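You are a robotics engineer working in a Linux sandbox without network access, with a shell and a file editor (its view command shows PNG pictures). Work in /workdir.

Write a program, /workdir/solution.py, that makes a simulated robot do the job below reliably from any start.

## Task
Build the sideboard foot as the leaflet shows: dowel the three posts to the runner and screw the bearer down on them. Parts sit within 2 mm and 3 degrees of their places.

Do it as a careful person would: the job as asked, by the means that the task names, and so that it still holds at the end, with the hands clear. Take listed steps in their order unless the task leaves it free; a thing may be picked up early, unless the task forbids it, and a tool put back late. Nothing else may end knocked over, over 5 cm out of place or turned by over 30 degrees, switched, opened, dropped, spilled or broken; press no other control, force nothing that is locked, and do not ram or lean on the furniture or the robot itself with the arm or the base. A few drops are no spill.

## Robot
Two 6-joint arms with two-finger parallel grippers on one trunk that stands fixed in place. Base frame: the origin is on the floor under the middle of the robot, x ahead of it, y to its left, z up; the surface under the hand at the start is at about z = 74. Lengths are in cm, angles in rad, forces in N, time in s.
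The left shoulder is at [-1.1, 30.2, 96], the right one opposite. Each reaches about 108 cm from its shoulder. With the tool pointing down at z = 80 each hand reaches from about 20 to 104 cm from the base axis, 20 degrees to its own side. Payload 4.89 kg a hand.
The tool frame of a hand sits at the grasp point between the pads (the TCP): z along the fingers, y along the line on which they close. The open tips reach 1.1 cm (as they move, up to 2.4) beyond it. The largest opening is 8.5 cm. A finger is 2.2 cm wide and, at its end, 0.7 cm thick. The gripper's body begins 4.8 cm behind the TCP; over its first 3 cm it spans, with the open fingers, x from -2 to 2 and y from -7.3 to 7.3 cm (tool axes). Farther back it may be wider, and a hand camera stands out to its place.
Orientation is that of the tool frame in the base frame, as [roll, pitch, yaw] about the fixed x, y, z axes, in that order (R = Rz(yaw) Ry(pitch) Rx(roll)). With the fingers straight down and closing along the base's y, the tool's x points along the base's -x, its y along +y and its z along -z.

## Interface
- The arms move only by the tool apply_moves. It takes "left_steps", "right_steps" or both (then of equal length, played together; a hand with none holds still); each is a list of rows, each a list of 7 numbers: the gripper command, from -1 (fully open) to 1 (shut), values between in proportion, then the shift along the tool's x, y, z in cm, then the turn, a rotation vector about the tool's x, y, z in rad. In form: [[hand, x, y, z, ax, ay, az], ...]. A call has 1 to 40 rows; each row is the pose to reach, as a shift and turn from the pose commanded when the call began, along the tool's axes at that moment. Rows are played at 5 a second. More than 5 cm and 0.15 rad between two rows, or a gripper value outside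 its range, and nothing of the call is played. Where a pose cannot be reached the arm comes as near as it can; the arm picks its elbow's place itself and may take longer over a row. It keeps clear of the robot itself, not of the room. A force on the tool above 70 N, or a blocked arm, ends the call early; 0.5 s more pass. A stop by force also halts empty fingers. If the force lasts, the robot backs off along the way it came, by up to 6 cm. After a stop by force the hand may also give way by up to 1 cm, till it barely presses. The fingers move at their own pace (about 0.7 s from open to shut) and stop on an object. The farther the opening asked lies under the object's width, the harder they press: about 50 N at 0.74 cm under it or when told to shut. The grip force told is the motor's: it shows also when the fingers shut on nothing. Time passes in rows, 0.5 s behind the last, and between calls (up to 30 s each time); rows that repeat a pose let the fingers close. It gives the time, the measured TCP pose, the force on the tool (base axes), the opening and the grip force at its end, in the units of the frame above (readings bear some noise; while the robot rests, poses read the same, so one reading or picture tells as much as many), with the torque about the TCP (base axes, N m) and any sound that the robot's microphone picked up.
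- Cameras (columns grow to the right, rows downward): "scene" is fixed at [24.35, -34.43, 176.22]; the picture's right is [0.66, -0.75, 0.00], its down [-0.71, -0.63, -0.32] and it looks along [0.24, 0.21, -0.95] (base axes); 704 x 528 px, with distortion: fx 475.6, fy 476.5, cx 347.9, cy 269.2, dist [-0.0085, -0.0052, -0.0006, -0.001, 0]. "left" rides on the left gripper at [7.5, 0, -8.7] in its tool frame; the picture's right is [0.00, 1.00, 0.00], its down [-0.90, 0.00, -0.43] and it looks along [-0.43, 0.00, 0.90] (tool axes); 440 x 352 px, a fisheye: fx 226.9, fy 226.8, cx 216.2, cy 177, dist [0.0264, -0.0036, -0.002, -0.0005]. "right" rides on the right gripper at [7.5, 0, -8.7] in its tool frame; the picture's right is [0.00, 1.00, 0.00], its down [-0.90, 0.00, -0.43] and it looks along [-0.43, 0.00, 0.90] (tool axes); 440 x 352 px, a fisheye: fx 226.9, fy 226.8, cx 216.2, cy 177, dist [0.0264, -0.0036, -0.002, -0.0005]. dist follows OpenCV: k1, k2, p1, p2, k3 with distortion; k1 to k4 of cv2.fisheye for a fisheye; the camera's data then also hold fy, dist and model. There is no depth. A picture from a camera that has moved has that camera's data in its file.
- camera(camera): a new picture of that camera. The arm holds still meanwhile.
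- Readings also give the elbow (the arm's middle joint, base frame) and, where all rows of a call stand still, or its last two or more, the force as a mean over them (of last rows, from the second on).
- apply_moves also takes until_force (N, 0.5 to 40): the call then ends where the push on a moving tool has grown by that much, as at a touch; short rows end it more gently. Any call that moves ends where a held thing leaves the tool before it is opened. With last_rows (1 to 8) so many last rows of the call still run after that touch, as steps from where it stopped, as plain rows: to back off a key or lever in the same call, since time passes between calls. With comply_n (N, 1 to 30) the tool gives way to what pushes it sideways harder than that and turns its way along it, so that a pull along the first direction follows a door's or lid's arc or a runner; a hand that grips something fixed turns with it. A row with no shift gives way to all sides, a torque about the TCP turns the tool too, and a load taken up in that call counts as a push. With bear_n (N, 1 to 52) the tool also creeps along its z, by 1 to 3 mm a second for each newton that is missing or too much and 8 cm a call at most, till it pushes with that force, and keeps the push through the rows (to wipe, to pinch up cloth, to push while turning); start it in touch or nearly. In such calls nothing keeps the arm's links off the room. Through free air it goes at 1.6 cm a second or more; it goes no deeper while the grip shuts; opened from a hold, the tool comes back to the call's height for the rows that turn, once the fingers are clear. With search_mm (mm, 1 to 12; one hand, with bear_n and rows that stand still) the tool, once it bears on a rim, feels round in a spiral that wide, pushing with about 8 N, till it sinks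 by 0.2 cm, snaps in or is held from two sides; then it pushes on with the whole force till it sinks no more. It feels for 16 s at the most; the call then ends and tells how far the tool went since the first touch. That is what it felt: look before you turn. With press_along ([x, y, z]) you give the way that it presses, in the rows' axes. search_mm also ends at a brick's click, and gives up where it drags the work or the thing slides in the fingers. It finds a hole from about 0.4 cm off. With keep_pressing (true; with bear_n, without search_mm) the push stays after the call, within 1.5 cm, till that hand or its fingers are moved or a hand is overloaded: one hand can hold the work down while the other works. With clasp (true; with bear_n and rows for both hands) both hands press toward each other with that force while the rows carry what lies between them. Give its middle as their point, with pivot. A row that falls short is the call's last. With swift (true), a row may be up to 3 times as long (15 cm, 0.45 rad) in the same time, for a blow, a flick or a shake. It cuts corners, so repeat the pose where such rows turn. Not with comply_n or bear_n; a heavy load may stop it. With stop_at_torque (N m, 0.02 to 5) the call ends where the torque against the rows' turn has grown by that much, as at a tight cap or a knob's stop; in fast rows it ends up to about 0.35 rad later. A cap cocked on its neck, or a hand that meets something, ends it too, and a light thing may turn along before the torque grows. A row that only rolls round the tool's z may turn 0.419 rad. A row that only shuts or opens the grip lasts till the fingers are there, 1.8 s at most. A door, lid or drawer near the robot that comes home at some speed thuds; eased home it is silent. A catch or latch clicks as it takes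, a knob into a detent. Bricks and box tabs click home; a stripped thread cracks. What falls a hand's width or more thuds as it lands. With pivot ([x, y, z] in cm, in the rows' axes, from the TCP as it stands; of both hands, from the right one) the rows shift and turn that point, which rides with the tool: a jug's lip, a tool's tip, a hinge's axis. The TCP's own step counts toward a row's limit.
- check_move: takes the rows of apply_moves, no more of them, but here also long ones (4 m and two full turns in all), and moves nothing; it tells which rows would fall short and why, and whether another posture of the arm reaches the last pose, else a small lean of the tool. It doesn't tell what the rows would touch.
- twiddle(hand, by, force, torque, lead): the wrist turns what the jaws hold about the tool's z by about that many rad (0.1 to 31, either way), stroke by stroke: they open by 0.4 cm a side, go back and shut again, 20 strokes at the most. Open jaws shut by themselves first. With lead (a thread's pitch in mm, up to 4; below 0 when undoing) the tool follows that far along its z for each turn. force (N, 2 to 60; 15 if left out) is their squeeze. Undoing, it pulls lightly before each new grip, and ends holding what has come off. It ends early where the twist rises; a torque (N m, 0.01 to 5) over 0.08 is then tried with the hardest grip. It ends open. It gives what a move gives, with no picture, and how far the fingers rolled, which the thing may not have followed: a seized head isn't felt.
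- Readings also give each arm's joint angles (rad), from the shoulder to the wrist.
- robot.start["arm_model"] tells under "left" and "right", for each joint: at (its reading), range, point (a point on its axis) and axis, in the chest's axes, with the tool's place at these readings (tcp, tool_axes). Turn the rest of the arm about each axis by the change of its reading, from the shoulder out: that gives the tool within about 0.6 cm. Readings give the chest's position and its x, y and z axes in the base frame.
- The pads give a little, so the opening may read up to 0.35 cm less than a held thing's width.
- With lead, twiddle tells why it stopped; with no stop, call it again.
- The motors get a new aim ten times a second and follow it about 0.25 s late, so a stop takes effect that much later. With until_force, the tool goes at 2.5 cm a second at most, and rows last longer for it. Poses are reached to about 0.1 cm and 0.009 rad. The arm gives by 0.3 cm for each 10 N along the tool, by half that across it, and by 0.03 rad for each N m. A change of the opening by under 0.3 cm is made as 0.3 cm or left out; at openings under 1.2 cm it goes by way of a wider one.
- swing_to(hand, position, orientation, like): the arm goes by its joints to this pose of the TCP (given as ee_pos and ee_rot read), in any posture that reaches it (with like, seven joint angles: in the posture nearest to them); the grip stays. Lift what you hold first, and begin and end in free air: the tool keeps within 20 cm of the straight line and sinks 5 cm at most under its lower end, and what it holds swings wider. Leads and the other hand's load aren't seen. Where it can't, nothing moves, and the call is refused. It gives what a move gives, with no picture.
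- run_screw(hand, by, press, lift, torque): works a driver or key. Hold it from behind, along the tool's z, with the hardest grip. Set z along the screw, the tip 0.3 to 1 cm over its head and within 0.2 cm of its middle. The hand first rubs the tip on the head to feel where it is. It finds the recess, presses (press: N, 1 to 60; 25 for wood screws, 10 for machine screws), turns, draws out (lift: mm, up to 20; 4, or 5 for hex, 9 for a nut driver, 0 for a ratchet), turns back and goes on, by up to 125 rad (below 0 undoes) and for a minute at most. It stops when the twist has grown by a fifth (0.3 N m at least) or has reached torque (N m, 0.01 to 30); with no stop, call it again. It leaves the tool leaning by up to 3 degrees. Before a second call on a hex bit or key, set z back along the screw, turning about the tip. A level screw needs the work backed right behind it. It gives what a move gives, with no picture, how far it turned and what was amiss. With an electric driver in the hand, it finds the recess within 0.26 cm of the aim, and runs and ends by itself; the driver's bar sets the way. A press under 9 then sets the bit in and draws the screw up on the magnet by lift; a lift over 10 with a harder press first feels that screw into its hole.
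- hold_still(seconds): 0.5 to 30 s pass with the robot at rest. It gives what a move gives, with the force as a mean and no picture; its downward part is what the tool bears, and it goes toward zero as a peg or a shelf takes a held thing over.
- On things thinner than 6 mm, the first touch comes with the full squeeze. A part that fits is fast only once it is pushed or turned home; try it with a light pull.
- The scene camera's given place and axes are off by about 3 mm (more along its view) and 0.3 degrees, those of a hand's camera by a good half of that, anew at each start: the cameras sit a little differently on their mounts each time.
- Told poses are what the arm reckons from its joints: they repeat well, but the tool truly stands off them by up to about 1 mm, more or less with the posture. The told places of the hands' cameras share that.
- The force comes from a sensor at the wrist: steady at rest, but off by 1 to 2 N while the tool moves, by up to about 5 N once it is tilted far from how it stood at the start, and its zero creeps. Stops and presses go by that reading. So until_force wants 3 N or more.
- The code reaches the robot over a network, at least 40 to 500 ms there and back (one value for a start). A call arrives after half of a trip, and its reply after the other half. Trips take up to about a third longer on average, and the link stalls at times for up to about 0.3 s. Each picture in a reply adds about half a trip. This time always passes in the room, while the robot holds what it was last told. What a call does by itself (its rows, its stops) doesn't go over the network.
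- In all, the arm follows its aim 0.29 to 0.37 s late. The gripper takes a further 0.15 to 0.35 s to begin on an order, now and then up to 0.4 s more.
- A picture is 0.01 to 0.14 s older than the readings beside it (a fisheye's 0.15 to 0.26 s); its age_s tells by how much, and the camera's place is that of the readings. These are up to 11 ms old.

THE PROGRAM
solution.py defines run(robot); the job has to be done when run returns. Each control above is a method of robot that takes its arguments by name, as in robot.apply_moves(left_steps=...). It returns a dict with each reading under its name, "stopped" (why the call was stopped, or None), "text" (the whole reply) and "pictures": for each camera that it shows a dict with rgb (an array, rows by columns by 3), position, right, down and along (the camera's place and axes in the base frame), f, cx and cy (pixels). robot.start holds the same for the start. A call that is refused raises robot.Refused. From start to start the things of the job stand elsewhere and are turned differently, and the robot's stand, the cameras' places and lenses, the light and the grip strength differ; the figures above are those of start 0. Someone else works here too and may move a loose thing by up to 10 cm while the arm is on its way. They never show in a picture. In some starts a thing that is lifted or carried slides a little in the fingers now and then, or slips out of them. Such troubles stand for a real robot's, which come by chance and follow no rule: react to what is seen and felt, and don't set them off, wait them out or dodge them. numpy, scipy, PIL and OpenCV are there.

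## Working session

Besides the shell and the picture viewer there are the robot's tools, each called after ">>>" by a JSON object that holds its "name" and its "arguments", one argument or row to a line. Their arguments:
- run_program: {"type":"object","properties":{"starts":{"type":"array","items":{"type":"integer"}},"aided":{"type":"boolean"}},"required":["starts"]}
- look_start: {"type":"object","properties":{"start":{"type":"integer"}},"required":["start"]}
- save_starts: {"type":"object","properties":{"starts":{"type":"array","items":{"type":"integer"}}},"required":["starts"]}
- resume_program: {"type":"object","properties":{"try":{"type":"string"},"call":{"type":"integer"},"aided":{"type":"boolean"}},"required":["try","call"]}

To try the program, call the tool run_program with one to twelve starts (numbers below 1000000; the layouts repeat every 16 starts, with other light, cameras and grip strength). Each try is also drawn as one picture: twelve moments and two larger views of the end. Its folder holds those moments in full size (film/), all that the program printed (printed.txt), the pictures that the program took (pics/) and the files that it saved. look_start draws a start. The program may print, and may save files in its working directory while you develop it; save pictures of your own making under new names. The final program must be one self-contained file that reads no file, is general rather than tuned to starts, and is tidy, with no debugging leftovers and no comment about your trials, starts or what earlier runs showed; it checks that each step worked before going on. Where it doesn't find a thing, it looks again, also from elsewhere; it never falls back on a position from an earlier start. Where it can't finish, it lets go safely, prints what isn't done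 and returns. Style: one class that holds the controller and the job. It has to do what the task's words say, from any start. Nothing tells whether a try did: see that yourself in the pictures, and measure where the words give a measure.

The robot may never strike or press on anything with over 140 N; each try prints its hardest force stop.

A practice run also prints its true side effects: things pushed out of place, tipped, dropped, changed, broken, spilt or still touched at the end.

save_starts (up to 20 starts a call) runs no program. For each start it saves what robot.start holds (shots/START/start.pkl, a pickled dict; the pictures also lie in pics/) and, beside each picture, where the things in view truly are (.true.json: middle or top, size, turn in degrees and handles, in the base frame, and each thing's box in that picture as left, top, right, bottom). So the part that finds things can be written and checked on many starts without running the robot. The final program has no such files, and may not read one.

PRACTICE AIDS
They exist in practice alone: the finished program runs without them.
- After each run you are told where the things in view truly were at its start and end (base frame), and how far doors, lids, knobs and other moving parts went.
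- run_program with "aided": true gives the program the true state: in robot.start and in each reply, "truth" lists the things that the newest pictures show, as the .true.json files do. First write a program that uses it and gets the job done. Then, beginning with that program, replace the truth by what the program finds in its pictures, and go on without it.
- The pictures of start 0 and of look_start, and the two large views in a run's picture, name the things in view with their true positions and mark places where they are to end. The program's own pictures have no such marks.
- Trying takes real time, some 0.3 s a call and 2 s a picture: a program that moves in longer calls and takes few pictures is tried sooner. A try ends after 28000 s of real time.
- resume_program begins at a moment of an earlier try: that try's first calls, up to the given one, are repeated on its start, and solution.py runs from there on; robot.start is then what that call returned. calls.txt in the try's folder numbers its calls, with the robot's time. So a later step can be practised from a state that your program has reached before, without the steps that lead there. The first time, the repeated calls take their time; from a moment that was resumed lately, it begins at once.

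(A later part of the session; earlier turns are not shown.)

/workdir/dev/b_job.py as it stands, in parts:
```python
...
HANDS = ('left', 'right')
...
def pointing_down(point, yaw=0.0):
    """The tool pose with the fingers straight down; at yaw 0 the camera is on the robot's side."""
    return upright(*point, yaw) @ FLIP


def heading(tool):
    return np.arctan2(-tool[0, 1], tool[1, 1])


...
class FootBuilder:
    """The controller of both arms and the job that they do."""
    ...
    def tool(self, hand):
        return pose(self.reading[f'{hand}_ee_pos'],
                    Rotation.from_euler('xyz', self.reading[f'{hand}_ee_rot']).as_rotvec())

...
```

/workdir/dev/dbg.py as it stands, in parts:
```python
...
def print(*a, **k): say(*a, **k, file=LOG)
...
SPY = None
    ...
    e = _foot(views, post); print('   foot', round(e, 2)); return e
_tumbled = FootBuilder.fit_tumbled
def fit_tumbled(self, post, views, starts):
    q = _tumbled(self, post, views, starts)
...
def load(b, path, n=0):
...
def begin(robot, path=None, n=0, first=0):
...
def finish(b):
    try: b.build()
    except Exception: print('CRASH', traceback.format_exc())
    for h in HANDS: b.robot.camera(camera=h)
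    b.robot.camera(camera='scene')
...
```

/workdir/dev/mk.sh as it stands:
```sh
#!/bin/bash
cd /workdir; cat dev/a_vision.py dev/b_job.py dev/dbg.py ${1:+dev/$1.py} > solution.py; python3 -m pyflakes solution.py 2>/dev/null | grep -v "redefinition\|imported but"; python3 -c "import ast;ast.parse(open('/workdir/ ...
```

```bash
cd /workdir; sed -n 521,800p dev/b_job.py
```

```text
            self.measure_load(hand, POST_PLAY)
            self.move(hand, raised(goal(), 1), goal(), stride=2, rest=1)
            self.settle(hand, goal(), 4.0)
            self.lower(hand, goal()[2, 3] - 1.9, 22, 0.15)
            self.measure_load(hand, POST_PLAY)
            if (self.tool(hand) @ post.in_hand)[2, 3] < DOWEL_TOP + 2.7:
                self.let_go(hand, post.part.size[0] + 2.0)
                post.frame = self.runner.spot(x, 0, POST_TOP - 3)
                self.runner.riders.append(post)
                return self.rise(hand, 87.0)
            self.lift(hand, 3, rest=2)
        raise Trouble(f'the {post.part.name} does not go onto its dowels')

    def set_post(self, part, x):
        post = min((post for post in self.posts if post.part is part and post not in self.runner.riders),
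                   key=lambda post: np.linalg.norm(post.frame[:2, 3] - self.runner.spot(x, 0, 0)[:2, 3]))
        hand = self.take_post(post)
        self.insert_post(hand, post, x)
        if not any(self.press(hand, POST_TOP, force) for force in (64 if part is WIDE else 48, 66)):
            raise Trouble(f'the {part.name} does not go home')

    # ------------------------------------------------------------------------------------ a fallen post

    def fit_tumbled(self, thing, views, starts):
        thing.holes, fits = [], []
        for thing.frame in starts:
            fits.append(self.fit_thing(thing, views, slack=TUMBLED, reaches=(7, 5, 3, 2.5, 2)))
        best = max(fits, key=lambda seen: seen.quality)
        thing.holes, thing.frame = list(thing.part.marks), best.frame
        return best.quality

    def inspect(self, post):
        """Measures how a post lies and, if an end is up, which; False if it is not where it was thought."""
        self.park('right')
        views = [self.view_from('left', pointing_down([*post.frame[:2, 3], post.top() + 8], yaw)) for yaw in (1.3, 0, -1.3)]
        swaps = [pose(turn=turn) for turn in (*np.eye(3) * np.pi / 2, *np.outer((0, 1, -1), (1.2092,) * 3))]
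        quality = self.fit_tumbled(post, views, [post.frame @ swap for swap in swaps])
        if post.frame[2, 2] < 0:
            post.frame = post.frame @ FLIP
        if post.frame[2, 2] > 0.9 and foot_darkness(views, post) > 0.3:
            post.frame = post.frame @ FLIP
        return quality > 0.7

    def find_fallen(self, thing):
        poses, inspect = (stretched_poses, self.inspect_bearer) if thing is self.bearer else (tumbled_poses, self.inspect)
        self.park('right')
        x, y = thing.frame[:2, 3]
        for ahead, aside in ((0, 0), (0, 14), (8, -6), (-8, 6), (0, -16)):
            views = self.look_around('left', x + ahead, y + aside)
            for starts in poses(views, thing.part, (x + ahead, y + aside), self.standing(thing), self.clearance):
                if self.fit_tumbled(thing, views, starts) > 0.5 and self.stands_free(thing.part, thing.frame, thing) \
                        and inspect(thing):
                    return
        raise Trouble(f'the fallen {thing.part.name} is not found')

    def clear_spot(self, post):
        """The place and direction on the bench with the most room for tipping a post."""
        def tools(spot):
            return [raised(spot, 2.5) @ FLIP @ pose(turn=(0, lean, 0)) for lean in (TIPPING, 0, TIPPING - np.pi / 2)]

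        def room(spot):
            points = np.vstack([carry(tool, body) for tool in tools(spot)])
            beyond = np.maximum(points[:, :2], (spot[0, 3], -np.inf))
            least = min(3.0, gap(points, self.standing(post)), self.clearance(beyond).min())
            return least - 0.02 * np.linalg.norm(spot[:2, 3] - post.frame[:2, 3]) - 0.2 * abs(yaw_of(spot))

        body = np.vstack([hand_points(7.5), lattice((-6, -6, -30), (6, 6, -20))[::3]])
        shoulder = self.robot.start['arm_model']['left']['point'][0][:2]
        places = [place for place in product(range(28, 72, 2), range(-14, 34, 2))
                  if min(self.clearance(place), gap([(*place, BENCH + 1)], self.standing(post))) > 5
                  and np.linalg.norm(np.subtract(place, shoulder)) > 34]
        spots = [upright(*place, BENCH, yaw) for place, yaw in product(places, np.linspace(-2, 2, 9))]
        for spot in sorted(spots, key=room, reverse=True)[:150]:
            if self.reaches('left', raised(tools(spot)[1], 15), *tools(spot)):
                return spot
        raise Trouble(f'there is no room to stand the {post.part.name} up')

    def fetching_grasp(self, hand, post, goal):
        """The grasp from above, on any two faces of a post, that leaves the hand most room."""
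        options = []
        for axis, side, back in product(range(3), (1, -1), (0.9, 2.0)):
            across = side * post.frame[:3, axis]
            level = pointing_down(post.frame[:3, 3], np.arctan2(-across[0], across[1]))
            grasp = level @ pose(turn=(-np.arcsin(across[2]), 0, 0)) @ pose((0, 0, -back))
            twist = max(abs(heading(grasp)), abs(heading(goal @ inverse(post.frame) @ grasp)))
            if abs(across[2]) < 0.6:
                self.opening[hand] = post.part.size[axis] + 1.8
                room = min(0.8, self.room(hand, [raised(grasp, z) for z in (0, 2, 4, 6)], post))
                options.append((room - 0.2 * back - 0.5 * abs(across[2]) - 0.03 * twist - (twist > 2.4), grasp))
        return max(options, key=lambda option: option[0])[1]

    def shift_post(self, hand, post, grasp, goal):
        in_hand = inverse(grasp) @ post.frame
        width = np.abs(in_hand[1, :3]) @ post.part.size
        self.opening[hand] = width + 1.8
        if self.close_on(hand, grasp, width):
            self.hold(hand, post, in_hand)
            self.lift(hand, 4.5)
            self.travel(hand, raised(goal @ inverse(in_hand), 4.5), rest=1)
            self.lower(hand, self.height(hand) - 5, 5, 0.3)
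            self.let_go(hand, width + 1.8).frame = goal
            self.lift(hand, 8)

    def tip_post(self, post, spot):
        """Gives a post that rests at a spot a quarter turn about the spot's y."""
        axes = (inverse(spot) @ post.frame)[:2, :3]
        ahead, aside = axes[:, np.argmax(np.abs(axes[0]))]
        level = pointing_down(post.frame[:3, 3], yaw_of(spot) + np.arctan(aside / ahead))
        tipped = pose(turn=-np.pi / 2 * level[:3, 1]) @ post.frame
        grasp = level @ pose(turn=(0, TIPPING, 0)) @ pose((0, 0, -1.2))
        self.shift_post('left', post, grasp, laid_down(post.part, tipped, spot))

    def stand_up(self, post):
        """Finds a fallen post and tips it, a quarter turn at a time, till it stands on its foot."""
        self.find_fallen(post)
        spot = None
        for _ in range(7):
            flat = post.corners()[:, 2].min() < BENCH + 0.4 and np.abs(post.frame[2, :3]).max() > 0.995
            grasp = self.grasp('left', raised(post.frame, 0.7), QUARTERS[1::2], post)
            if flat and post.frame[2, 2] > 0.9 and (spot is not None or self.room('left', [grasp], post) > 0.8):
                post.frame = post.spot(0, 0, BENCH + 3)
                return
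            spot = self.clear_spot(post) if spot is None else spot
            there = inverse(spot) @ post.frame
            if abs(there[2, 2]) < 0.9 and there[0, 2] < 0:
                post.frame, there = post.frame @ FLIP, there @ FLIP
            if flat and np.linalg.norm(there[:2, 3]) < 2 and max(there[0, 2], -there[2, 2]) > 0.95:
                self.tip_post(post, spot)
            else:
                hand = self.hand_for(raised(post.frame, 0.9)[:3, 3], 'left')
                ready = laid_down(post.part, post.frame, spot)
                self.shift_post(hand, post, self.fetching_grasp(hand, post, ready), ready)
            if not self.inspect(post):
                self.find_fallen(post)
        raise Trouble(f'the fallen {post.part.name} cannot be stood up')

    # ------------------------------------------------------------------------------------ bearer

    def take_bearer(self):
        bearer = self.bearer
        self.opening['left'] = 7.5
        for _ in range(4):
            self.watch(bearer, 'left', partial(self.overlook, bearer), 0.6)
            yaws = [wrap(yaw_of(bearer.frame) + turn) for turn in (0, np.pi)]
            grasp = pointing_down(carry(bearer.frame, (0, 0, 1.4)), max(yaw for yaw in yaws if yaw < 2.4))
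            if self.close_on('left', grasp, BEARER.size[1]):
                if 0.0 in self.fit_thing(bearer, [self.look('left')], reaches=FINE).marks:
                    self.hold('left', bearer, inverse(grasp) @ bearer.frame)
                    return self.lift('left', 1.5)
                self.jaws('left', 7.5)
        raise Trouble('the bearer cannot be gripped')

    def beside_runner(self):
        """A free place for the bearer on the robot's side of the runner."""
        side = np.sign(inverse(self.runner.frame)[1, 3])
        body = lattice(*np.outer((-0.5, 0.5), BEARER.size))
        spots = [self.runner.spot(x, 11 * side, BENCH + 0.9) for x in (0, -3, -6, -9)]
        return max(spots, key=lambda spot: min(2.5, gap(carry(spot, body), self.standing(self.bearer))))

    def lay_bearer(self):
        """Carries the bearer low from the bench's edge to the runner, and only there up onto the posts."""
        bearer = self.bearer

        def holding_at(place):
            return max((place @ pose(turn=(0, 0, turn)) @ inverse(bearer.in_hand) for turn in (0, np.pi)), key=heading)

        def goal():
            return holding_at(self.runner.spot(0, 0, BEARER_TOP - 0.9))

        if bearer.frame[0, 3] < self.beside_runner()[0, 3] - 1:
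            self.travel('left', raised(holding_at(self.beside_runner()), 1.5), rest=0)
        for _ in range(3):
            self.move('left', at_height(self.aim['left'], goal()[2, 3] + 2.5), raised(goal(), 2.5))
            touched = self.lower('left', goal()[2, 3] + 0.8, 5, 0.4)
            if not touched:
                self.settle('left', raised(goal(), 0.8))
            if touched or self.lower('left', goal()[2, 3] - 0.6, 5, 0.12):
                self.let_go('left', 7.5).frame = self.runner.spot(0, 0, BEARER_TOP - 0.9)
                return self.lift('left', 5)
            self.watch(self.runner, 'left', lambda: goal() @ pose((0, 8, -5)), 0.6)
        raise Trouble('the bearer does not come to rest on the posts')

    def set_bearer(self):
        self.park('right')
        self.watch(self.runner, 'left', partial(self.overlook, self.runner))
        holes = np.outer(BEARER.marks, (1, 0, 0))
        for allowed in (0.11, 0.13, 0.15, 0.17):
            self.take_bearer()
            self.lay_bearer()
            self.watch(self.bearer, 'left', partial(self.overlook, self.bearer), 0.6)
            if np.abs(carry(inverse(self.runner.frame) @ self.bearer.frame, holes) - holes)[:, :2].max() < allowed:
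                return self.runner.riders.append(self.bearer)
        raise Trouble('the bearer does not lie true on the posts')

    # ------------------------------------------------------------------------------------ a fallen bearer

    def inspect_bearer(self, bearer):
        """Measures how the bearer lies and, if a broad face is up, which; False if it is not where it was thought."""
        self.park('right')
        over = self.overlook(bearer)
        views = [self.view_from('left', over @ pose(shift)) for shift in ((5, -9, 0), (-7, 0, 0), (5, 9, 0))]
        if self.fit_tumbled(bearer, views, [bearer.frame @ pose(turn=(roll, 0, 0)) for roll in (0, 0.3, -0.3)]) < 0.6:
            return False
        if abs(bearer.frame[2, 2]) > 0.7:
            bearer.frame = bearer.frame @ (FLIP if bearer.frame[2, 2] < 0 else np.eye(4))
            view = self.view_from('left', self.grasp('left', bearer.spot(0, 0, bearer.top() + 4), QUARTERS) @ pose((-3, 0, 0)))
            bearer.frame = self.fit_thing(bearer, [view], slack=(0.3, 0.3, 0, 0, 0, 0), reaches=FINE).frame
            if sink_contrast(view, bearer) < 0.1:
                bearer.frame = bearer.frame @ FLIP
        return True

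    def bearer_grips(self, offsets):
        """Tool poses in the bearer's frame: across its width and across its thickness, at offsets along it."""
        return [pose(turn=(0, end, 0)) @ pose(turn=(quarter * np.pi / 2, 0, 0)) @ pose((offset, 0, -(1.4, 2.2)[quarter % 2]))
                for end, quarter, offset in product((0, np.pi), range(4), offsets)]

    def open_for(self, hand, part, grip):
        """Opens the hand for a grip on a part; tells the part's width there."""
        width = np.abs(grip[:3, 1]) @ part.size
        self.opening[hand] = width + 1.8
        return width

    def drag_bearer(self):
        """Draws the bearer away from the runner under the finger tips."""
        away = self.runner.frame[:3, 1] * np.sign((inverse(self.runner.frame) @ self.bearer.frame)[1, 3])
        self.opening['left'] = 0
        tool = self.grasp('left', self.bearer.spot(0, 0, self.bearer.top() + 2.4), QUARTERS, self.bearer)
        self.travel('left', raised(tool, 2))
        if self.lower('left', BENCH + 3, 5):
            self.move('left', pose(6 * away) @ self.aim['left'], stride=0.7, bear_n=10)
            self.aim['left'] = self.tool('left')
        self.lift('left', 6)
        self.bearer.frame = pose(6 * away) @ self.bearer.frame

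    def hand_over(self, meeting, grip):
        """Brings the left hand to a pose where the right one takes its load at a grip in the load's frame."""
        load = self.held['left']
        self.travel('left', meeting)
        goal = meeting @ load.in_hand @ grip
        width = self.open_for('right', load.part, grip)
        self.travel('right', goal @ pose((0, 0, -9)))
        if self.move('right', goal, stride=0.6, until_force=8) or abs(self.jaws('right', 0) - width) > 0.35:
            raise Trouble(f'the {load.part.name} cannot be handed over')
        self.let_go('left', load.width + 1.8)
        self.hold('right', load, inverse(grip))
        self.move('left', meeting @ pose((0, 0, -9)), stride=2)
        self.park('left')

    def shift_bearer(self, grip):
        """Lays the bearer beside the runner, with a quarter turn from hand to hand if that brings its top round."""
        bearer, hand = self.bearer, 'left'
        if not self.close_on(hand, bearer.frame @ grip, self.open_for(hand, BEARER, grip)):
            return
        self.hold(hand, bearer, inverse(grip))
        self.lift(hand, 2)
        if grip[2, 2] > 0.5 or grip[2, 1] < -0.5:
            offset = grip[:3, 3] @ grip[:3, 0]
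            turned = (grip @ pose(turn=(-np.pi / 2, 0, 0)))[:3, :3]
            taking = next(each for each in self.bearer_grips([offset - 11]) if np.allclose(each[:3, :3], turned))
            self.hand_over(MEETING, taking)
            hand, grip = 'right', taking
        spot = self.beside_runner()
        level = self.grasp(hand, at_height(spot, BENCH + np.abs(grip[:3, 2]) @ BEARER.size / 2), QUARTERS[::2])
        goal = level @ pose(grip[:3, 3] @ grip[:3, :3])
        self.travel(hand, raised(goal, 2.5), rest=1)
        self.lower(hand, goal[2, 3] - 0.6, 5, 0.2)
        self.let_go(hand, bearer.width + 1.8).frame = goal @ bearer.in_hand
        self.lift(hand, 8)

    def right_bearer(self):
        """Finds the fallen bearer and brings it to lie flat, with its top up and room for the hand."""
        def room(grip):
            self.open_for('left', BEARER, grip)
            return self.room('left', [raised(bearer.frame @ grip, z) for z in (0, 2, 4, 6)], bearer)

        def merit(grip):
            return min(0.8, room(grip)) - 0.4 * grip[2, 1] - 0.02 * abs(grip[0, 3]) - (bearer.frame @ grip)[2, 2]

        bearer = self.bearer
        self.find_fallen(bearer)
```

```bash
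cd /workdir; sed -n 801,1044p dev/b_job.py
```

```text
        for _ in range(6):
            middle = self.bearer_grips([0])[2]
            if bearer.frame[2, 2] > 0.998 and bearer.frame[2, 3] < BENCH + 1.3 and room(middle) > 0.6:
                bearer.frame = bearer.spot(0, 0, BENCH + 0.9)
                return
            grips = [grip for grip in self.bearer_grips((2, 4, 6, 8))
                     if (bearer.frame @ grip)[2, 2] < -0.65 and abs(heading(bearer.frame @ grip)) < 2.3 and room(grip) > 0.15]
            if grips:
                self.shift_bearer(max(grips, key=merit))
            else:
                self.drag_bearer()
            if not self.inspect_bearer(bearer):
                self.find_fallen(bearer)
        raise Trouble('the fallen bearer cannot be laid right')

    # ------------------------------------------------------------------------------------ screws

    def take_driver(self):
        driver = self.driver
        self.opening['right'] = 7.0

        def viewpoint(turn=np.pi / 2):
            return pointing_down([*driver.frame[:2, 3], 101], wrap(yaw_of(self.block.frame) + turn))

        for _ in range(3):
            views = [self.watch(self.block, 'right', viewpoint, 0.55), self.view_from('right', viewpoint(np.pi))]
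            driver.put(self.fit_thing(driver, views, reaches=(8, 5, 3, 2)).frame)
            grasp = pointing_down([*driver.frame[:2, 3], DRIVER_TOP - 2.85], wrap(yaw_of(driver.frame) + np.pi))
            if self.close_on('right', grasp, 4.2):
                self.hold('right', driver, inverse(at_height(grasp, self.height('right'))) @ driver.frame)
                self.block.riders.remove(driver)
                self.panel_offset = driver.in_hand[2, 3] - panel_ends(self.look('right'), self.tool('right'))[0]
                return self.lift('right', 8, stride=1)
        raise Trouble('the driver cannot be gripped')

    def follow_driver(self, view):
        """Corrects the driver's pose for its sliding and tilting in the fingers; a tilt makes its panel seem longer."""
        near, far = panel_ends(view, self.tool('right'))
        tilt = pose(turn=(0, TILT_PER_CM * (far - near - PANEL), 0))
        self.driver.in_hand = tilt @ pose((0, 0, near + self.panel_offset), (np.pi, 0, 0))

    def bit_at(self, point, above=0.0, yaw=np.pi):
        """The tool pose that holds the driver upright with the tip of its bit this far over a point."""
        return raised(upright(*point, yaw), above) @ inverse(self.driver.in_hand @ BIT)

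    def bring_bit(self, goal):
        """Brings the bit down to a goal from just above it; False if it touches something on the way."""
        self.move('right', raised(goal, 2.0), raised(goal, 1.2), stride=2, rest=1)
        if self.lower('right', goal[2, 3], 4, 0.3):
            return False
        self.settle('right', goal, 21.0)
        return True

    def run_driver(self, **options):
        try:
            self.reading = self.robot.run_screw(hand='right', **options)
        except self.robot.Refused:
            self.reading = self.robot.hold_still(seconds=0.5)
        self.aim['right'] = self.tool('right')
        self.check_loads()

    def take_screw(self):
        """Draws a screw out of the stand on the magnet of the bit."""
        def over_head(above):
            return self.bit_at(self.stand.spot(*self.screw_slots[0], SCREW_HEAD)[:3, 3], above)

        def watch_slot():
            """How dark the slot looks: a head hides it, an empty one shows its hole."""
            view = self.watch(self.stand, 'right', lambda: over_head(7) @ pose((-5, 0, 0)), 0.6)
            self.follow_driver(view)
            return find_mark(view, view.usable, self.stand.frame, np.array([*self.screw_slots[0], 1.95]), 0.24, 0.3)[1] or 0.0

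        if not self.held['right']:
            self.take_driver()
        full = watch_slot()
        for nudge in NUDGES:
            self.move('right', over_head(6))
            if self.bring_bit(over_head(0.6) @ pose((nudge, 0, 0))):
                self.run_driver(by=6, press=5, lift=20)
            self.lift('right', 3, stride=0.5)
            self.lift('right', 3)
            if watch_slot() > max(0.08, full + 0.04):
                return self.screw_slots.pop(0)
        raise Trouble('the screw does not come out of the stand')

    def drive_screw(self, x):
        def viewpoint():
            return self.bit_at(self.bearer.spot(x, 0, BEARER_TOP)[:3, 3], SCREW_HANG + 5) @ pose((-4, 0, 0))

        for nudge in NUDGES:
            view = self.watch(self.runner, 'right', viewpoint, 0.5)
            self.follow_driver(view)
            hole, _ = self.hole_in(self.bearer, x, view)
            self.bring_bit(self.bit_at(hole, SCREW_HANG + 0.7) @ pose((nudge, 0, 0)))
            self.run_driver(by=125, press=35, lift=15)
            tight = 'twist' in (self.reading['stopped'] or '')
            self.follow_driver(self.look('right'))
            down = (self.tool('right') @ self.driver.in_hand @ BIT)[2, 3] < BEARER_TOP + 0.3
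            self.rise('right', self.bit_at(hole, SCREW_HANG + 2)[2, 3])
            if tight and down:
                if self.hole_in(self.bearer, x, self.view_from('right', viewpoint()))[1]:
                    raise Trouble('the screw has been lost on the way')
                return self.bearer.holes.remove(x)
        raise Trouble('the screw does not go home')

    def set_screw(self, x):
        self.park('left')
        self.take_screw()
        self.drive_screw(x)
        askew, _, reach = (self.driver.in_hand @ BIT)[:3, 3]
        if abs(askew) > 0.8 or reach > 19.9:
            self.return_driver()

    def side_view(self, turn=0.0):
        return self.over_runner(0, 86, turn) @ pose((6.5, 0, 0)) @ pose(turn=(0, -0.6, 0))

    def side_grip(self, pitch, back):
        z = RUNNER_TOP + 0.35 + 1.1 * np.cos(pitch)
        depth = ((POST_TOP - z) * np.cos(pitch) - 2.25) / np.sin(pitch) - 2.5
        return (self.over_runner(0, z) @ pose((-depth, 0, 0)) @ pose(turn=(0, pitch - np.pi / 2, 0))
                @ pose((0, 0, -2.5 - back)))

    def set_middle_screw(self):
        """The narrow post can spin on its one dowel, so the left hand holds it square meanwhile."""
        self.take_screw()
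        self.travel('right', pointing_down([*self.stand.frame[:2, 3], 114]), rest=0)
        self.opening['left'] = 6.5
        self.watch(self.runner, 'left', lambda: self.over_runner(0, 96) @ pose((-2, 0, 0)), 0.5)
        self.move('left', self.over_runner(0, 96) @ pose((6.5, 0, 0)), self.side_view(), rest=1)
        pitches = (pitch for pitch in SIDE_PITCHES if self.reaches('left', self.side_grip(pitch, 5), self.side_grip(pitch, 0)))
        pitch = next(pitches, SIDE_PITCHES[0])
        self.move('left', self.side_grip(pitch, 5), rest=2)
        try:
            if self.move('left', self.side_grip(pitch, 0), stride=0.5, until_force=6):
                raise Trouble('the fingers do not get round the narrow post')
            self.settle('left', self.side_grip(pitch, 0), 1.0)
            if abs(self.jaws('left', 0) - NARROW.size[0]) > 0.3:
                raise Trouble('the narrow post is not held square')
            self.drive_screw(0.0)
        finally:
            self.jaws('left', 6.5)
            self.move('left', self.side_grip(pitch, 5), stride=1)
            self.move('left', self.side_view())

    def return_driver(self):
        """Stands the driver in its hole in the block again, turned as it was."""
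        def over_hole(above, hole=None):
            hole = self.block.spot(-DRIVER_SEAT, 0, BLOCK_TOP)[:3, 3] if hole is None else hole
            return self.bit_at(hole, above, yaw_of(self.block.frame))

        for nudge in NUDGES:
            view = self.watch(self.block, 'right', lambda: over_hole(8) @ pose((-3, 0, 0)), 0.6)
            self.follow_driver(view)
            hole, _ = self.hole_in(self.block, -DRIVER_SEAT, view)
            if self.bring_bit(over_hole(0.5, hole) @ pose((nudge, 0, 0))):
                self.lower('right', over_hole(-7)[2, 3], 7, 0.3)
            if self.height('right') < over_hole(-5.5)[2, 3]:
                self.let_go('right', 7.0).frame = self.block.spot(-DRIVER_SEAT, 0, DRIVER_TOP - DRIVER.size[2] / 2)
                self.block.riders.append(self.driver)
                return self.lift('right', 7, stride=1.5)
            self.rise('right', over_hole(3)[2, 3])
        raise Trouble('the driver does not go into its block')

    def check_foot(self):
        self.park('right')
        views = []
        for turn in (0.5, -0.5, 0.0):
            self.move('left', self.side_view(turn), rest=2)
            views.append(self.look('left'))
        self.move('left', self.over_runner(0, 96) @ pose((6.5, 0, 0)))
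        self.runner.put(self.fit_thing(self.runner, views, reaches=FINE).frame)
        for post in self.posts:
            seen = self.fit_thing(post, views, slack=(0.3, 0.3, 0, 0, 0, 0.3), reaches=FINE)
            if seen.quality < 0.6 or abs(wrap(yaw_of(seen.frame) - yaw_of(self.runner.frame), np.pi)) > 0.05:
                raise Trouble(f'the {post.part.name} does not stand square')

    # ------------------------------------------------------------------------------------ the whole

    def steps(self):
        steps = [('find the parts', self.find_parts)]
        for name, part, x, holes in STATIONS:
            steps += [(f'set a dowel for the {name} post', partial(self.set_dowel, hole)) for hole in holes]
            steps += [(f'set the {name} post', partial(self.set_post, part, x))]
        return steps + [('lay the bearer on the posts', self.set_bearer),
                        ('drive the right screw', partial(self.set_screw, 12.5)),
                        ('drive the left screw', partial(self.set_screw, -12.5)),
                        ('drive the middle screw', self.set_middle_screw),
                        ('put the driver back', self.return_driver), ('check the foot', self.check_foot)]

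    def persist(self, step):
        """Does a step, and does it anew when something has slipped out of a hand on the way."""
        fallen = None
        for _ in range(7):
            try:
                if fallen:
                    self.recover(fallen)
                return step()
            except Slipped as slip:
                fallen = slip.args[0]
                print(f'The {fallen.part.name} has slipped out of the fingers.')
        raise Trouble(f'the {fallen.part.name} keeps slipping out')

    def recover(self, thing):
        if thing in self.posts:
            return self.stand_up(thing)
        if thing is not self.bearer:
            raise Trouble(f'the fallen {thing.part.name} cannot be taken up again')
        self.right_bearer()

    def put_back(self, hand):
        """Sets what the hand holds down where it was taken from."""
        load = self.held[hand]
        if load is self.driver:
            return self.return_driver()
        goal = load.frame @ inverse(load.in_hand)
        self.lift(hand, 4)
        self.travel(hand, raised(goal, 6))
        self.lower(hand, goal[2, 3] - 0.3, 5)
        self.let_go(hand, min(OPEN, load.width + 1.8))
        self.lift(hand, 6)

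    def clear_hands(self):
        for hand in HANDS:
            try:
                if self.held[hand]:
                    self.put_back(hand)
                self.park(hand)
            except (Trouble, Slipped, self.robot.Refused):
                print(f'The {hand} hand could not be cleared properly.')

    def build(self):
        steps = self.steps()
        try:
            while steps:
                self.persist(steps[0][1])
                steps.pop(0)
            print('The foot is built.')
        except (Trouble, self.robot.Refused) as trouble:
            print(f'Stopped: {trouble}. Not done: ' + '; '.join(name for name, _ in steps) + '.')
        self.clear_hands()


def run(robot):
    FootBuilder(robot).build()
```

```bash
cd /workdir; python3 - <<'E'
p='dev/dbg.py'; s=open(p).read()
s=s.replace("_tumbled = FootBuilder.fit_tumbled\n","""_sink = sink_contrast
def sink_contrast(view, bearer):
    e = _sink(view, bearer); print('   sink', round(e, 2), [t.get('tilt') for t in SPY.seen if 'bearer' in t['name']]); return e
_tumbled = FootBuilder.fit_tumbled
""",1)
open(p,'w').write(s)
E
bash dev/mk.sh; for r in 139 148 143; do echo == $r; grep -n "^STATE\|^STEP" runs/032_start$r/log.txt | tail -14; done; cat dev/e13.py; cat dev/sum.sh
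```

```text
== 139
144:STATE 4 call 112
145:STEP 4 set a dowel for the middle post
169:STATE 5 call 134
170:STEP 5 set the middle post
207:STATE 6 call 164
208:STEP 6 set a dowel for the right post
237:STATE 7 call 191
238:STEP 7 set a dowel for the right post
262:STATE 8 call 213
263:STEP 8 set the right post
293:STATE 9 call 239
294:STEP 9 lay the bearer on the posts
321:STATE 9 call 258
322:STEP 9 lay the bearer on the posts
== 148
253:STATE 4 call 209
254:STEP 4 set a dowel for the middle post
279:STATE 5 call 232
280:STEP 5 set the middle post
311:STATE 6 call 259
312:STEP 6 set a dowel for the right post
335:STATE 7 call 280
336:STEP 7 set a dowel for the right post
358:STATE 8 call 300
359:STEP 8 set the right post
393:STATE 9 call 330
394:STEP 9 lay the bearer on the posts
421:STATE 9 call 349
422:STEP 9 lay the bearer on the posts
== 143
254:STATE 8 call 208
255:STEP 8 set the right post
298:STATE 9 call 243
299:STEP 9 lay the bearer on the posts
323:STATE 10 call 261
324:STEP 10 drive the right screw
363:STATE 11 call 292
364:STEP 11 drive the left screw
413:STATE 12 call 330
414:STEP 12 drive the middle screw
466:STATE 13 call 374
467:STEP 13 put the driver back
480:STATE 14 call 385
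481:STEP 14 check the foot
def run(robot):
    b = begin(robot)
    try:
        b.find_parts(); save(b, 1)
        rng = np.random.default_rng(int(abs(robot.start['left_ee_pos'][0]) * 1000))
        for k, post in enumerate(b.posts):
            hand = b.take_post(post)
            near = rng.random() < 0.5
            p = b.runner.spot(rng.uniform(-16, 0), rng.uniform(-5, 5), 0)[:2, 3] if near else post.frame[:2, 3] + rng.uniform(-3, 3, 2) + (3, -3)
            goal = pointing_down((*p, rng.uniform(84, 89)), rng.uniform(-1.5, 1.5)) @ pose(turn=(rng.uniform(-.3, .3), rng.uniform(-1.0, 1.0), 0))
            b.travel(hand, raised(goal, 3)); b.move(hand, goal, rest=1)
            b.let_go(hand, OPEN); post.frame = b.tool(hand) @ post.in_hand
            b.lift(hand, 5); save(b, f'd{k}'); print('DROP', k, post.part.name, near)
            try: b.stand_up(post); print('UP', k)
            except Slipped as e: print('SLIPPED'); b.let_go(e.args[0], OPEN); b.stand_up(post); print('UP', k)
    except Exception: print('CRASH', traceback.format_exc())
#!/bin/bash
for d in /workdir/runs/$1*; do echo "== $(basename $d)"; grep -E "Stopped|CRASH|MOVED|built|slipped|REFUSED|Error" $d/log.txt | sed 's/Not done: \([^;]*\);.*/[\1]/' | cut -c1-170; done
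```

```bash
cd /workdir; sed -n '/^STEP 9/,$p' runs/032_start139/log.txt | cut -c1-200 | head -40; echo; sed -n '/^STEP 9/,$p' runs/032_start148/log.txt | cut -c1-200 | head -40
```

```text
STEP 9 lay the bearer on the posts
#240 t429 l travel<watch<set_bearer [48.24 -7.   90.96] F [-0.1  0.2 -1. ] w 0.0 g 41 
#241 pic l watch<set_bearer<persist 
   fit runner q0.83 n[202 245] m0 d [ 0.07 -0.06  0.  ] [ 0.   0.  -0.3] err [-0.1  -0.05  0.  ] fit_thing<watch<set_bearer<per
#242 t431 l travel<watch<take_bearer<set_bearer [32.11 -5.99 90.97] F [ 0.   0.8 -0.9] w 7.51 g 0 
#243 pic l watch<take_bearer<set_bearer<persist 
   fit bearer q1.00 n[84 56] m3 d [0.03 0.18 0.  ] [ 0.   0.  -0.1] err [-0.07 -0.03 -0.  ] fit_thing<watch<take_bearer<se
#244 t436 l travel<close_on<take_bearer<set_bearer [27.38 -6.02 81.92] F [-0.5 -0.2 -0.8] w 7.51 g 0 
#245 t439 l lower<close_on<take_bearer<set_bearer [27.43 -6.06 76.37] F [-0.4  0.5 -0.1] w 7.51 g 0 
#246 t441 l jaws<close_on<take_bearer<set_bearer<persist [27.42 -6.07 76.39] F [-0.4  0.1  0.1] w 5.01 g 50 
#247 pic l take_bearer<set_bearer<persist<finish 
   fit bearer q0.75 n[22  4] m1 d [0.01 0.01 0.  ] [ 0.   0.  -0.2] err [-0.06 -0.04 -0.  ] fit_thing<take_bearer<set_bear
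#248 t443 l take_bearer<set_bearer<persist [27.45 -6.05 79.38] F [-0.5  0.3 -3.4] w 5.01 g 50 
#249 t444 l travel<watch<lay_bearer<set_bearer [34.68 -7.08 89.99] F [-0.1  0.3 -1.5] w 0.08 g 2 stopped in row 5 (left hand): the held thing left the tool; the commanded pose is now the measured one
      | heard: thud, thud, thud
#250 t447 l jaws<check_loads<travel [34.69 -7.08 90.  ] F [-0.1  0.4 -1.7] w 8.52 g 0 
The bearer has slipped out of the fingers.
#251 t452 l travel<look_around<find_again<recover [ 38.63 -18.06 101.99] F [-0.6  0.3 -1. ] w 8.52 g 0 
#252 pic l look_around<find_again<recover<persist 
#253 t454 l travel<look_around<find_again<recover [ 48.69  -7.11 101.98] F [-0.5 -0.3 -1.6] w 8.52 g 0 
#254 pic l look_around<find_again<recover<persist 
#255 t456 l travel<look_around<find_again<recover [ 38.62   3.88 102.02] F [ 0.   0.6 -1.2] w 8.52 g 0 
#256 pic l look_around<find_again<recover<persist 
#257 t459 l travel<look_around<find_again<recover [ 33.99  -7.12 102.  ] F [-0.2  0.7 -1. ] w 8.52 g 0 
#258 pic l look_around<find_again<recover<persist 
   fit bearer q0.00 n[0 0] m0 d [ 0. -0.  0.] [0. 0. 0.] err [25.02 -1.03 69.4 ] fit_thing<find_again<recover<p
   fit bearer q0.00 n[18 72] m0 d [0. 0. 0.] [0. 0. 0.] err [25.02  5.72 69.4 ] fit_thing<find_again<recover<p
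STATE 9 call 258
STEP 9 lay the bearer on the posts
#259 t462 l travel<watch<set_bearer [48.28 -7.18 91.01] F [-0.2 -0.1 -0.5] w 8.52 g 0 
#260 pic l watch<set_bearer<persist 
   fit runner q0.83 n[183 231] m0 d [ 0.02 -0.01  0.  ] [ 0.  0. -0.] err [-0.11 -0.07  0.  ] fit_thing<watch<set_bearer<per
#261 t464 l travel<watch<take_bearer<set_bearer [39.71 -7.08 91.01] F [ 0.   0.8 -1. ] w 7.51 g 0 
#262 pic l watch<take_bearer<set_bearer<persist 
   fit bearer q0.12 n[84 56] m0 d [0.34 0.35 0.  ] [ 0.   0.  -2.5] err [16.63  0.38 69.4 ] fit_thing<watch<take_bearer<se
#263 t467 l travel<look_around<find_again<watch [ 38.67 -18.09 102.02] F [ 0.3  0.  -0.8] w 7.51 g 0 
#264 pic l look_around<find_again<watch<take_bearer<set_bearer 
#265 t470 l travel<look_around<find_again<watch [ 48.66  -7.06 102.01] F [-0.8  0.3 -1.3] w 7.51 g 0 
#266 pic l look_around<find_again<watch<take_bearer<set_bearer 
#267 t472 l travel<look_around<find_again<watch [ 38.65   3.94 101.94] F [ 0.   1.1 -0.6] w 7.51 g 0 

STEP 9 lay the bearer on the posts
#331 t561 l travel<watch<set_bearer [51.27 -7.81 90.99] F [-0.2  0.   0.9] w 0.0 g 37 
#332 pic l watch<set_bearer<persist 
   fit runner q0.84 n[182 232] m0 d [0.03 0.01 0.  ] [ 0.  0. -0.] err [-0.05  0.04  0.  ] fit_thing<watch<set_bearer<per
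#333 t564 l travel<watch<take_bearer<set_bearer [ 32.45 -17.37  90.96] F [-0.4 -0.1  0.7] w 7.57 g 0 
#334 pic l watch<take_bearer<set_bearer<persist 
   fit bearer q1.00 n[84 56] m3 d [-0.05 -0.04  0.  ] [ 0.   0.  -0.2] err [-0.06  0.09 -0.  ] fit_thing<watch<take_bearer<se
#335 t568 l travel<close_on<take_bearer<set_bearer [ 27.44 -17.14  81.84] F [0.  0.3 0.9] w 7.57 g 0 
#336 t571 l lower<close_on<take_bearer<set_bearer [ 27.48 -17.18  76.36] F [0.  0.1 1. ] w 7.57 g 0 
#337 t573 l jaws<close_on<take_bearer<set_bearer<persist [ 27.47 -17.19  76.37] F [ 0.  -0.1  1. ] w 4.99 g 56 
#338 pic l take_bearer<set_bearer<persist<finish 
   fit bearer q0.75 n[22  4] m1 d [-0.01  0.03  0.  ] [ 0.   0.  -0.2] err [-0.03  0.1  -0.  ] fit_thing<take_bearer<set_bear
#339 t574 l take_bearer<set_bearer<persist [ 27.45 -17.18  79.3 ] F [-0.3  0.1 -1.4] w 4.99 g 56 
#340 t575 l travel<watch<lay_bearer<set_bearer [ 28.86 -15.51  89.87] F [-0.7  0.2  1.1] w 0.0 g 31 stopped in row 4 (left hand): the held thing left the tool; the commanded pose is now the measured o
      | heard: thud
#341 t578 l jaws<check_loads<travel [ 28.89 -15.49  89.87] F [-0.4 -0.2  0.9] w 8.5 g 0 
The bearer has slipped out of the fingers.
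#342 t582 l travel<look_around<find_again<recover [ 34.03 -26.5  101.98] F [-0.6  0.2  0.3] w 8.5 g 0 
#343 pic l look_around<find_again<recover<persist 
#344 t584 l travel<look_around<find_again<recover [ 42.87 -15.53 101.97] F [-0.1 -0.1  0.6] w 8.5 g 0 
#345 pic l look_around<find_again<recover<persist 
#346 t586 l travel<look_around<find_again<recover [ 34.06  -4.49 102.01] F [-0.4  0.   0.3] w 8.5 g 0 
#347 pic l look_around<find_again<recover<persist 
#348 t588 l travel<look_around<find_again<recover [ 34.05 -15.49 101.99] F [0.1 0.2 0.8] w 8.5 g 0 
#349 pic l look_around<find_again<recover<persist 
   fit bearer q0.00 n[0 0] m0 d [-0.  0.  0.] [0. 0. 0.] err [28.91  8.99 69.6 ] fit_thing<find_again<recover<p
   fit bearer q0.19 n[1 6] m0 d [0.22 0.05 0.  ] [ 0.   0.  -0.8] err [31.15 15.51 69.6 ] fit_thing<find_again<recover<p
STATE 9 call 349
STEP 9 lay the bearer on the posts
#350 t591 l travel<watch<set_bearer [51.31 -7.84 90.99] F [-0.2  0.1  0.7] w 8.5 g 0 
#351 pic l watch<set_bearer<persist 
   fit runner q0.89 n[167 230] m0 d [0.04 0.   0.  ] [ 0.  0. -0.] err [-0.06 -0.01  0.  ] fit_thing<watch<set_bearer<per
#352 t594 l travel<watch<take_bearer<set_bearer [ 33.88 -15.82  91.01] F [-0.1  0.4  0.6] w 7.53 g 0 
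#353 pic l watch<take_bearer<set_bearer<persist 
   fit bearer q0.12 n[84 56] m0 d [0.25 1.24 0.  ] [ 0.  0. -5.] err [12.89  1.66 69.6 ] fit_thing<watch<take_bearer<se
#354 t596 l travel<look_around<find_again<watch [ 34.06 -26.53 101.99] F [-0.4 -0.3  0.4] w 7.53 g 0 
#355 pic l look_around<find_again<watch<take_bearer<set_bearer 
#356 t598 l travel<look_around<find_again<watch [ 42.89 -15.52 101.99] F [ 0.  -0.1  0.6] w 7.53 g 0 
#357 pic l look_around<find_again<watch<take_bearer<set_bearer 
#358 t600 l travel<look_around<find_again<watch [ 34.04  -4.53 101.95] F [-0.2 -0.2  0.4] w 7.53 g 0 
```

```bash
cd /workdir; cat >> dev/dbg.py <<'E'
def which(robot, cases):
    for case in cases:
        for l in open(f'/workdir/runs/{case[0]}/log.txt'):
            m = re.match(rf'#{case[2]} t(\d+) (\w) \S* ?\[(.*?)\]', l)
            if m and abs(int(m[1]) - robot.start['t']) < 1.6 and np.allclose(np.array(m[3].split(), float), robot.start[{'l': 'left', 'r': 'right'}[m[2]] + '_ee_pos'], atol=0.1): return case
    raise Exception('no case')
E
cat > dev/e14.py <<'E'
def run(robot):
    r, i, n = which(robot, [('032_start139', 9, 239), ('032_start148', 9, 330), ('032_start143', 9, 243)])
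    b = begin(robot, f'/workdir/runs/{r}/state_9.pkl', n, first=9)
    old = pickle.load(open(f'/workdir/runs/{r}/state_8.pkl', 'rb'))
    b.bearer.frame = old['all'][old['bearer'][1]]['frame']
    b.aim = {h: pointing_down(b.tool(h)[:3, 3], heading(b.tool(h))) for h in HANDS}; b.opening['left'] = 0
    finish(b)
E
bash dev/mk.sh e14; grep -n "^#239\|^#238" runs/032_start139/log.txt | cut -c1-150;  grep -n "^#330" runs/032_start148/log.txt | cut -c1-150; grep -n "^#243" runs/032_start143/log.txt | cut -c1-150
```

```text
291:#238 t425 l press<set_post [ 43.35 -19.64  84.92] F [-8.4 12.3 62.1] w 0.0 g 41 
292:#239 t426 l rise<press<set_post [ 43.25 -19.56  88.6 ] F [-0.1  1.1 -1.7] w 0.0 g 42 
392:#330 t559 l rise<press<set_post [ 43.53 -18.95  88.66] F [-0.1  0.1  0.4] w 0.0 g 36 
297:#243 t500 l rise<press<set_post [ 50.47 -18.98  88.63] F [-0.4  0.5  0.2] w 0.0 g 40 
```

>>> {"name": "resume_program", "arguments": {
  "try": "032_start139",
  "call": 239,
  "aided": true
}}

```text
start 139: the program ran to its end; ended at 466 s after 26 calls; force stops 0; side effects: none; picture: runs/033_start139/film.png
truly, at the start (base frame, cm): foot runner middle [43.6, -7.1, 75.3], turned -89.0 degrees; wide post middle [28.9, 25.5, 77.0], turned -156.0 degrees; narrow post middle [47.4, 24.4, 77.0], turned 137.0 degrees; wide post middle [54.8, 14.4, 77.0], turned 164.0 degrees; foot bearer middle [27.5, -6.0, 74.9], turned -90.0 degrees; wooden dowel middle [30.9, -33.4, 77.8], turned -63.0 degrees; wooden dowel middle [32.3, -36.1, 77.8], turned -63.0 degrees; wood screw middle [33.7, -38.8, 76.6], turned -63.0 degrees; wooden dowel middle [34.9, -41.5, 77.8], turned -63.0 degrees; wood screw middle [33.7, -32.1, 76.6], turned -63.0 degrees; wooden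 dowel middle [34.9, -34.8, 77.8], turned -63.0 degrees; wooden dowel middle [36.3, -37.4, 77.8], turned -63.0 degrees; wood screw middle [37.7, -40.1, 76.6], turned -63.0 degrees; cross screwdriver middle [57.7, -38.6, 84.1], turned -90.0 degrees; electric cross screwdriver middle [57.6, -30.2, 89.9], turned -90.0 degrees; way bar (green end pushed in: it drives in; red: o middle [57.1, -30.2, 84.8], slid to 0.5 (shut -0.5, open 0.5)
truly, at the end (base frame, cm): foot runner middle [43.4, -7.1, 75.3], turned -90.0 degrees; wide post middle [43.4, -19.6, 79.6], turned -120.0 degrees; narrow post middle [43.4, -7.1, 79.6], turned -105.0 degrees; wide post middle [43.4, 5.4, 79.6], turned 166.0 degrees; foot bearer middle [30.1, -7.0, 74.9], turned -95.0 degrees; cross screwdriver middle [57.7, -38.6, 84.1], turned -90.0 degrees; electric cross screwdriver middle [57.6, -30.2, 89.9], turned -90.0 degrees; way bar (green end pushed in: it drives in; red: o middle [57.1, -30.2, 84.8], slid to 0.5 (shut -0.5, open 0.5); tool block middle [57.7, -34.5, 77.5], turned -90.0 degrees; screw stand middle [34.3, -36.8, 75.9], turned -63.0 degrees
truly, parts that move: way bar (green end pushed in: it drives in; red: o slides from -5 (shut) to 5 (open) mm: 5 at the start, 5 to 5 on the way, 5 at the end; electric cross screwdriver shaft turns from 0 (shut) to 360 (open) degrees: -0 at the start, -0 to -0 on the way, -0 at the end
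```

```bash
cd /workdir; cut -c1-220 runs/033_start139/log.txt
```

```text
STATE 9 call 239
STEP 9 lay the bearer on the posts
#240 t429 l travel<watch<set_bearer [48.25 -7.16 90.96] F [ 0.   0.2 -1.4] w 0.0 g 41 
#241 pic l watch<set_bearer<persist 
   fit runner q0.84 n[184 232] m0 d [-0.   -0.01  0.  ] [ 0.  0. -0.] err [-0.11 -0.05  0.  ] fit_thing<watch<set_bearer<per
#242 t431 l travel<watch<take_bearer<set_bearer [32.26 -5.98 91.14] F [-0.1  0.7 -1.3] w 7.51 g 0 
#243 pic l watch<take_bearer<set_bearer<persist 
   fit bearer q1.00 n[84 56] m3 d [0.05 0.16 0.  ] [ 0.   0.  -0.1] err [-0.09 -0.05 -0.  ] fit_thing<watch<take_bearer<se
#244 t436 l travel<close_on<take_bearer<set_bearer [27.37 -6.02 81.83] F [-0.3  0.5 -1.3] w 7.51 g 0 
#245 t439 l lower<close_on<take_bearer<set_bearer [27.36 -6.03 76.31] F [-0.8  0.5 -0.5] w 7.51 g 0 
#246 t440 l settle<close_on<take_bearer<set_bearer [27.36 -6.03 76.32] F [-1.   0.6 -0.5] w 7.51 g 0 
#247 t442 l settle<close_on<take_bearer<set_bearer [27.5  -6.03 76.31] F [-0.5  0.9 -1. ] w 7.51 g 0 
#248 t443 l settle<close_on<take_bearer<set_bearer [27.37 -6.03 76.33] F [-0.2  0.4 -0.9] w 7.51 g 0 
#249 t445 l jaws<close_on<take_bearer<set_bearer<persist [27.38 -6.04 76.37] F [-0.8  0.6 -0.9] w 5.01 g 50 
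#250 pic l take_bearer<set_bearer<persist<finish 
   fit bearer q0.66 n[22  4] m1 d [-0.01 -0.01  0.  ] [ 0.   0.  -0.4] err [ 0.01 -0.04 -0.  ] fit_thing<take_bearer<set_bear
#251 t446 l take_bearer<set_bearer<persist [27.38 -6.03 77.8 ] F [-0.3  0.  -2.8] w 5.01 g 50 
#252 t448 l travel<lay_bearer<set_bearer<persist [32.23 -7.12 77.79] F [-0.1  0.3 -3.1] w 5.01 g 50 
#253 t449 l lay_bearer<set_bearer<persist [36.08 -7.18 87.44] F [-0.5  1.  -2. ] w 1.52 g 2 stopped in row 5 (left hand): the held thing left the tool; the commanded pose is now the measured one
#254 t451 l jaws<check_loads<lay_bearer<set_bearer [36.11 -7.19 87.41] F [-0.1  0.7 -1.6] w 8.52 g 0 
The bearer has slipped out of the fingers.
#255 t456 l travel<look_around<find_fallen<right_bearer [ 40.09 -18.12 101.97] F [-0.1  0.9 -1. ] w 8.52 g 0 
#256 pic l look_around<find_fallen<right_bearer<recover<persist 
MOVED foot bearer [27.4, -6.0, 74.9] -90.0 -> [30.1, -7.0, 74.9] -95.0
#257 t458 l travel<look_around<find_fallen<right_bearer [ 50.06  -7.15 102.  ] F [-0.4  0.1 -0.5] w 8.52 g 0 
#258 pic l look_around<find_fallen<right_bearer<recover<persist 
#259 t461 l travel<look_around<find_fallen<right_bearer [ 40.05   3.83 101.97] F [ 0.3  0.1 -1.1] w 8.52 g 0 
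#260 pic l look_around<find_fallen<right_bearer<recover<persist 
#261 t463 l travel<look_around<find_fallen<right_bearer [ 33.99  -7.2  102.01] F [ 0.6  0.9 -1.3] w 8.52 g 0 
#262 pic l look_around<find_fallen<right_bearer<recover<persist 
CRASH Traceback (most recent call last):
  File "solution.py", line 1722, in finish
    try: b.build()
         ~~~~~~~^^
  File "solution.py", line 1596, in build
    self.persist(steps[0][1])
    ~~~~~~~~~~~~^^^^^^^^^^^^^
  File "solution.py", line 1557, in persist
    self.recover(fallen)
    ~~~~~~~~~~~~^^^^^^^^
  File "solution.py", line 1569, in recover
    self.right_bearer()
    ~~~~~~~~~~~~~~~~~^^
  File "solution.py", line 1361, in right_bearer
    self.find_fallen(bearer)
    ~~~~~~~~~~~~~~~~^^^^^^^^
  File "solution.py", line 1131, in find_fallen
    for starts in poses(views, thing.part, (x + ahead, y + aside), self.standing(thing), self.clearance):
                  ~~~~~^^^^^^^^^^^^^^^^^^^^^^^^^^^^^^^^^^^^^^^^^^^^^^^^^^^^^^^^^^^^^^^^^^^^^^^^^^^^^^^^^
  File "solution.py", line 461, in stretched_poses
    unexplained = sum(sample(mask_for(view, others), project(view, points)[None])[0] for view in views)
  File "solution.py", line 461, in <genexpr>
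    unexplained = sum(sample(mask_for(view, others), project(view, points)[None])[0] for view in views)
                      ~~~~~~^^^^^^^^^^^^^^^^^^^^^^^^^^^^^^^^^^^^^^^^^^^^^^^^^^^^^
  File "solution.py", line 108, in sample
    out = cv2.remap(image, rows[..., 0], rows[..., 1], cv2.INTER_LINEAR, borderMode=cv2.BORDER_CONSTANT)
cv2.error: OpenCV(4.12.0) /io/opencv/modules/imgproc/src/imgwarp.cpp:1713: error: (-215:Assertion failed) dst.cols < SHRT_MAX && dst.rows < SHRT_MAX && src.cols < SHRT_MAX && src.rows < SHRT_MAX in function 'remap'


#263 pic l finish 
#264 pic r finish 
#265 pic s finish 
```

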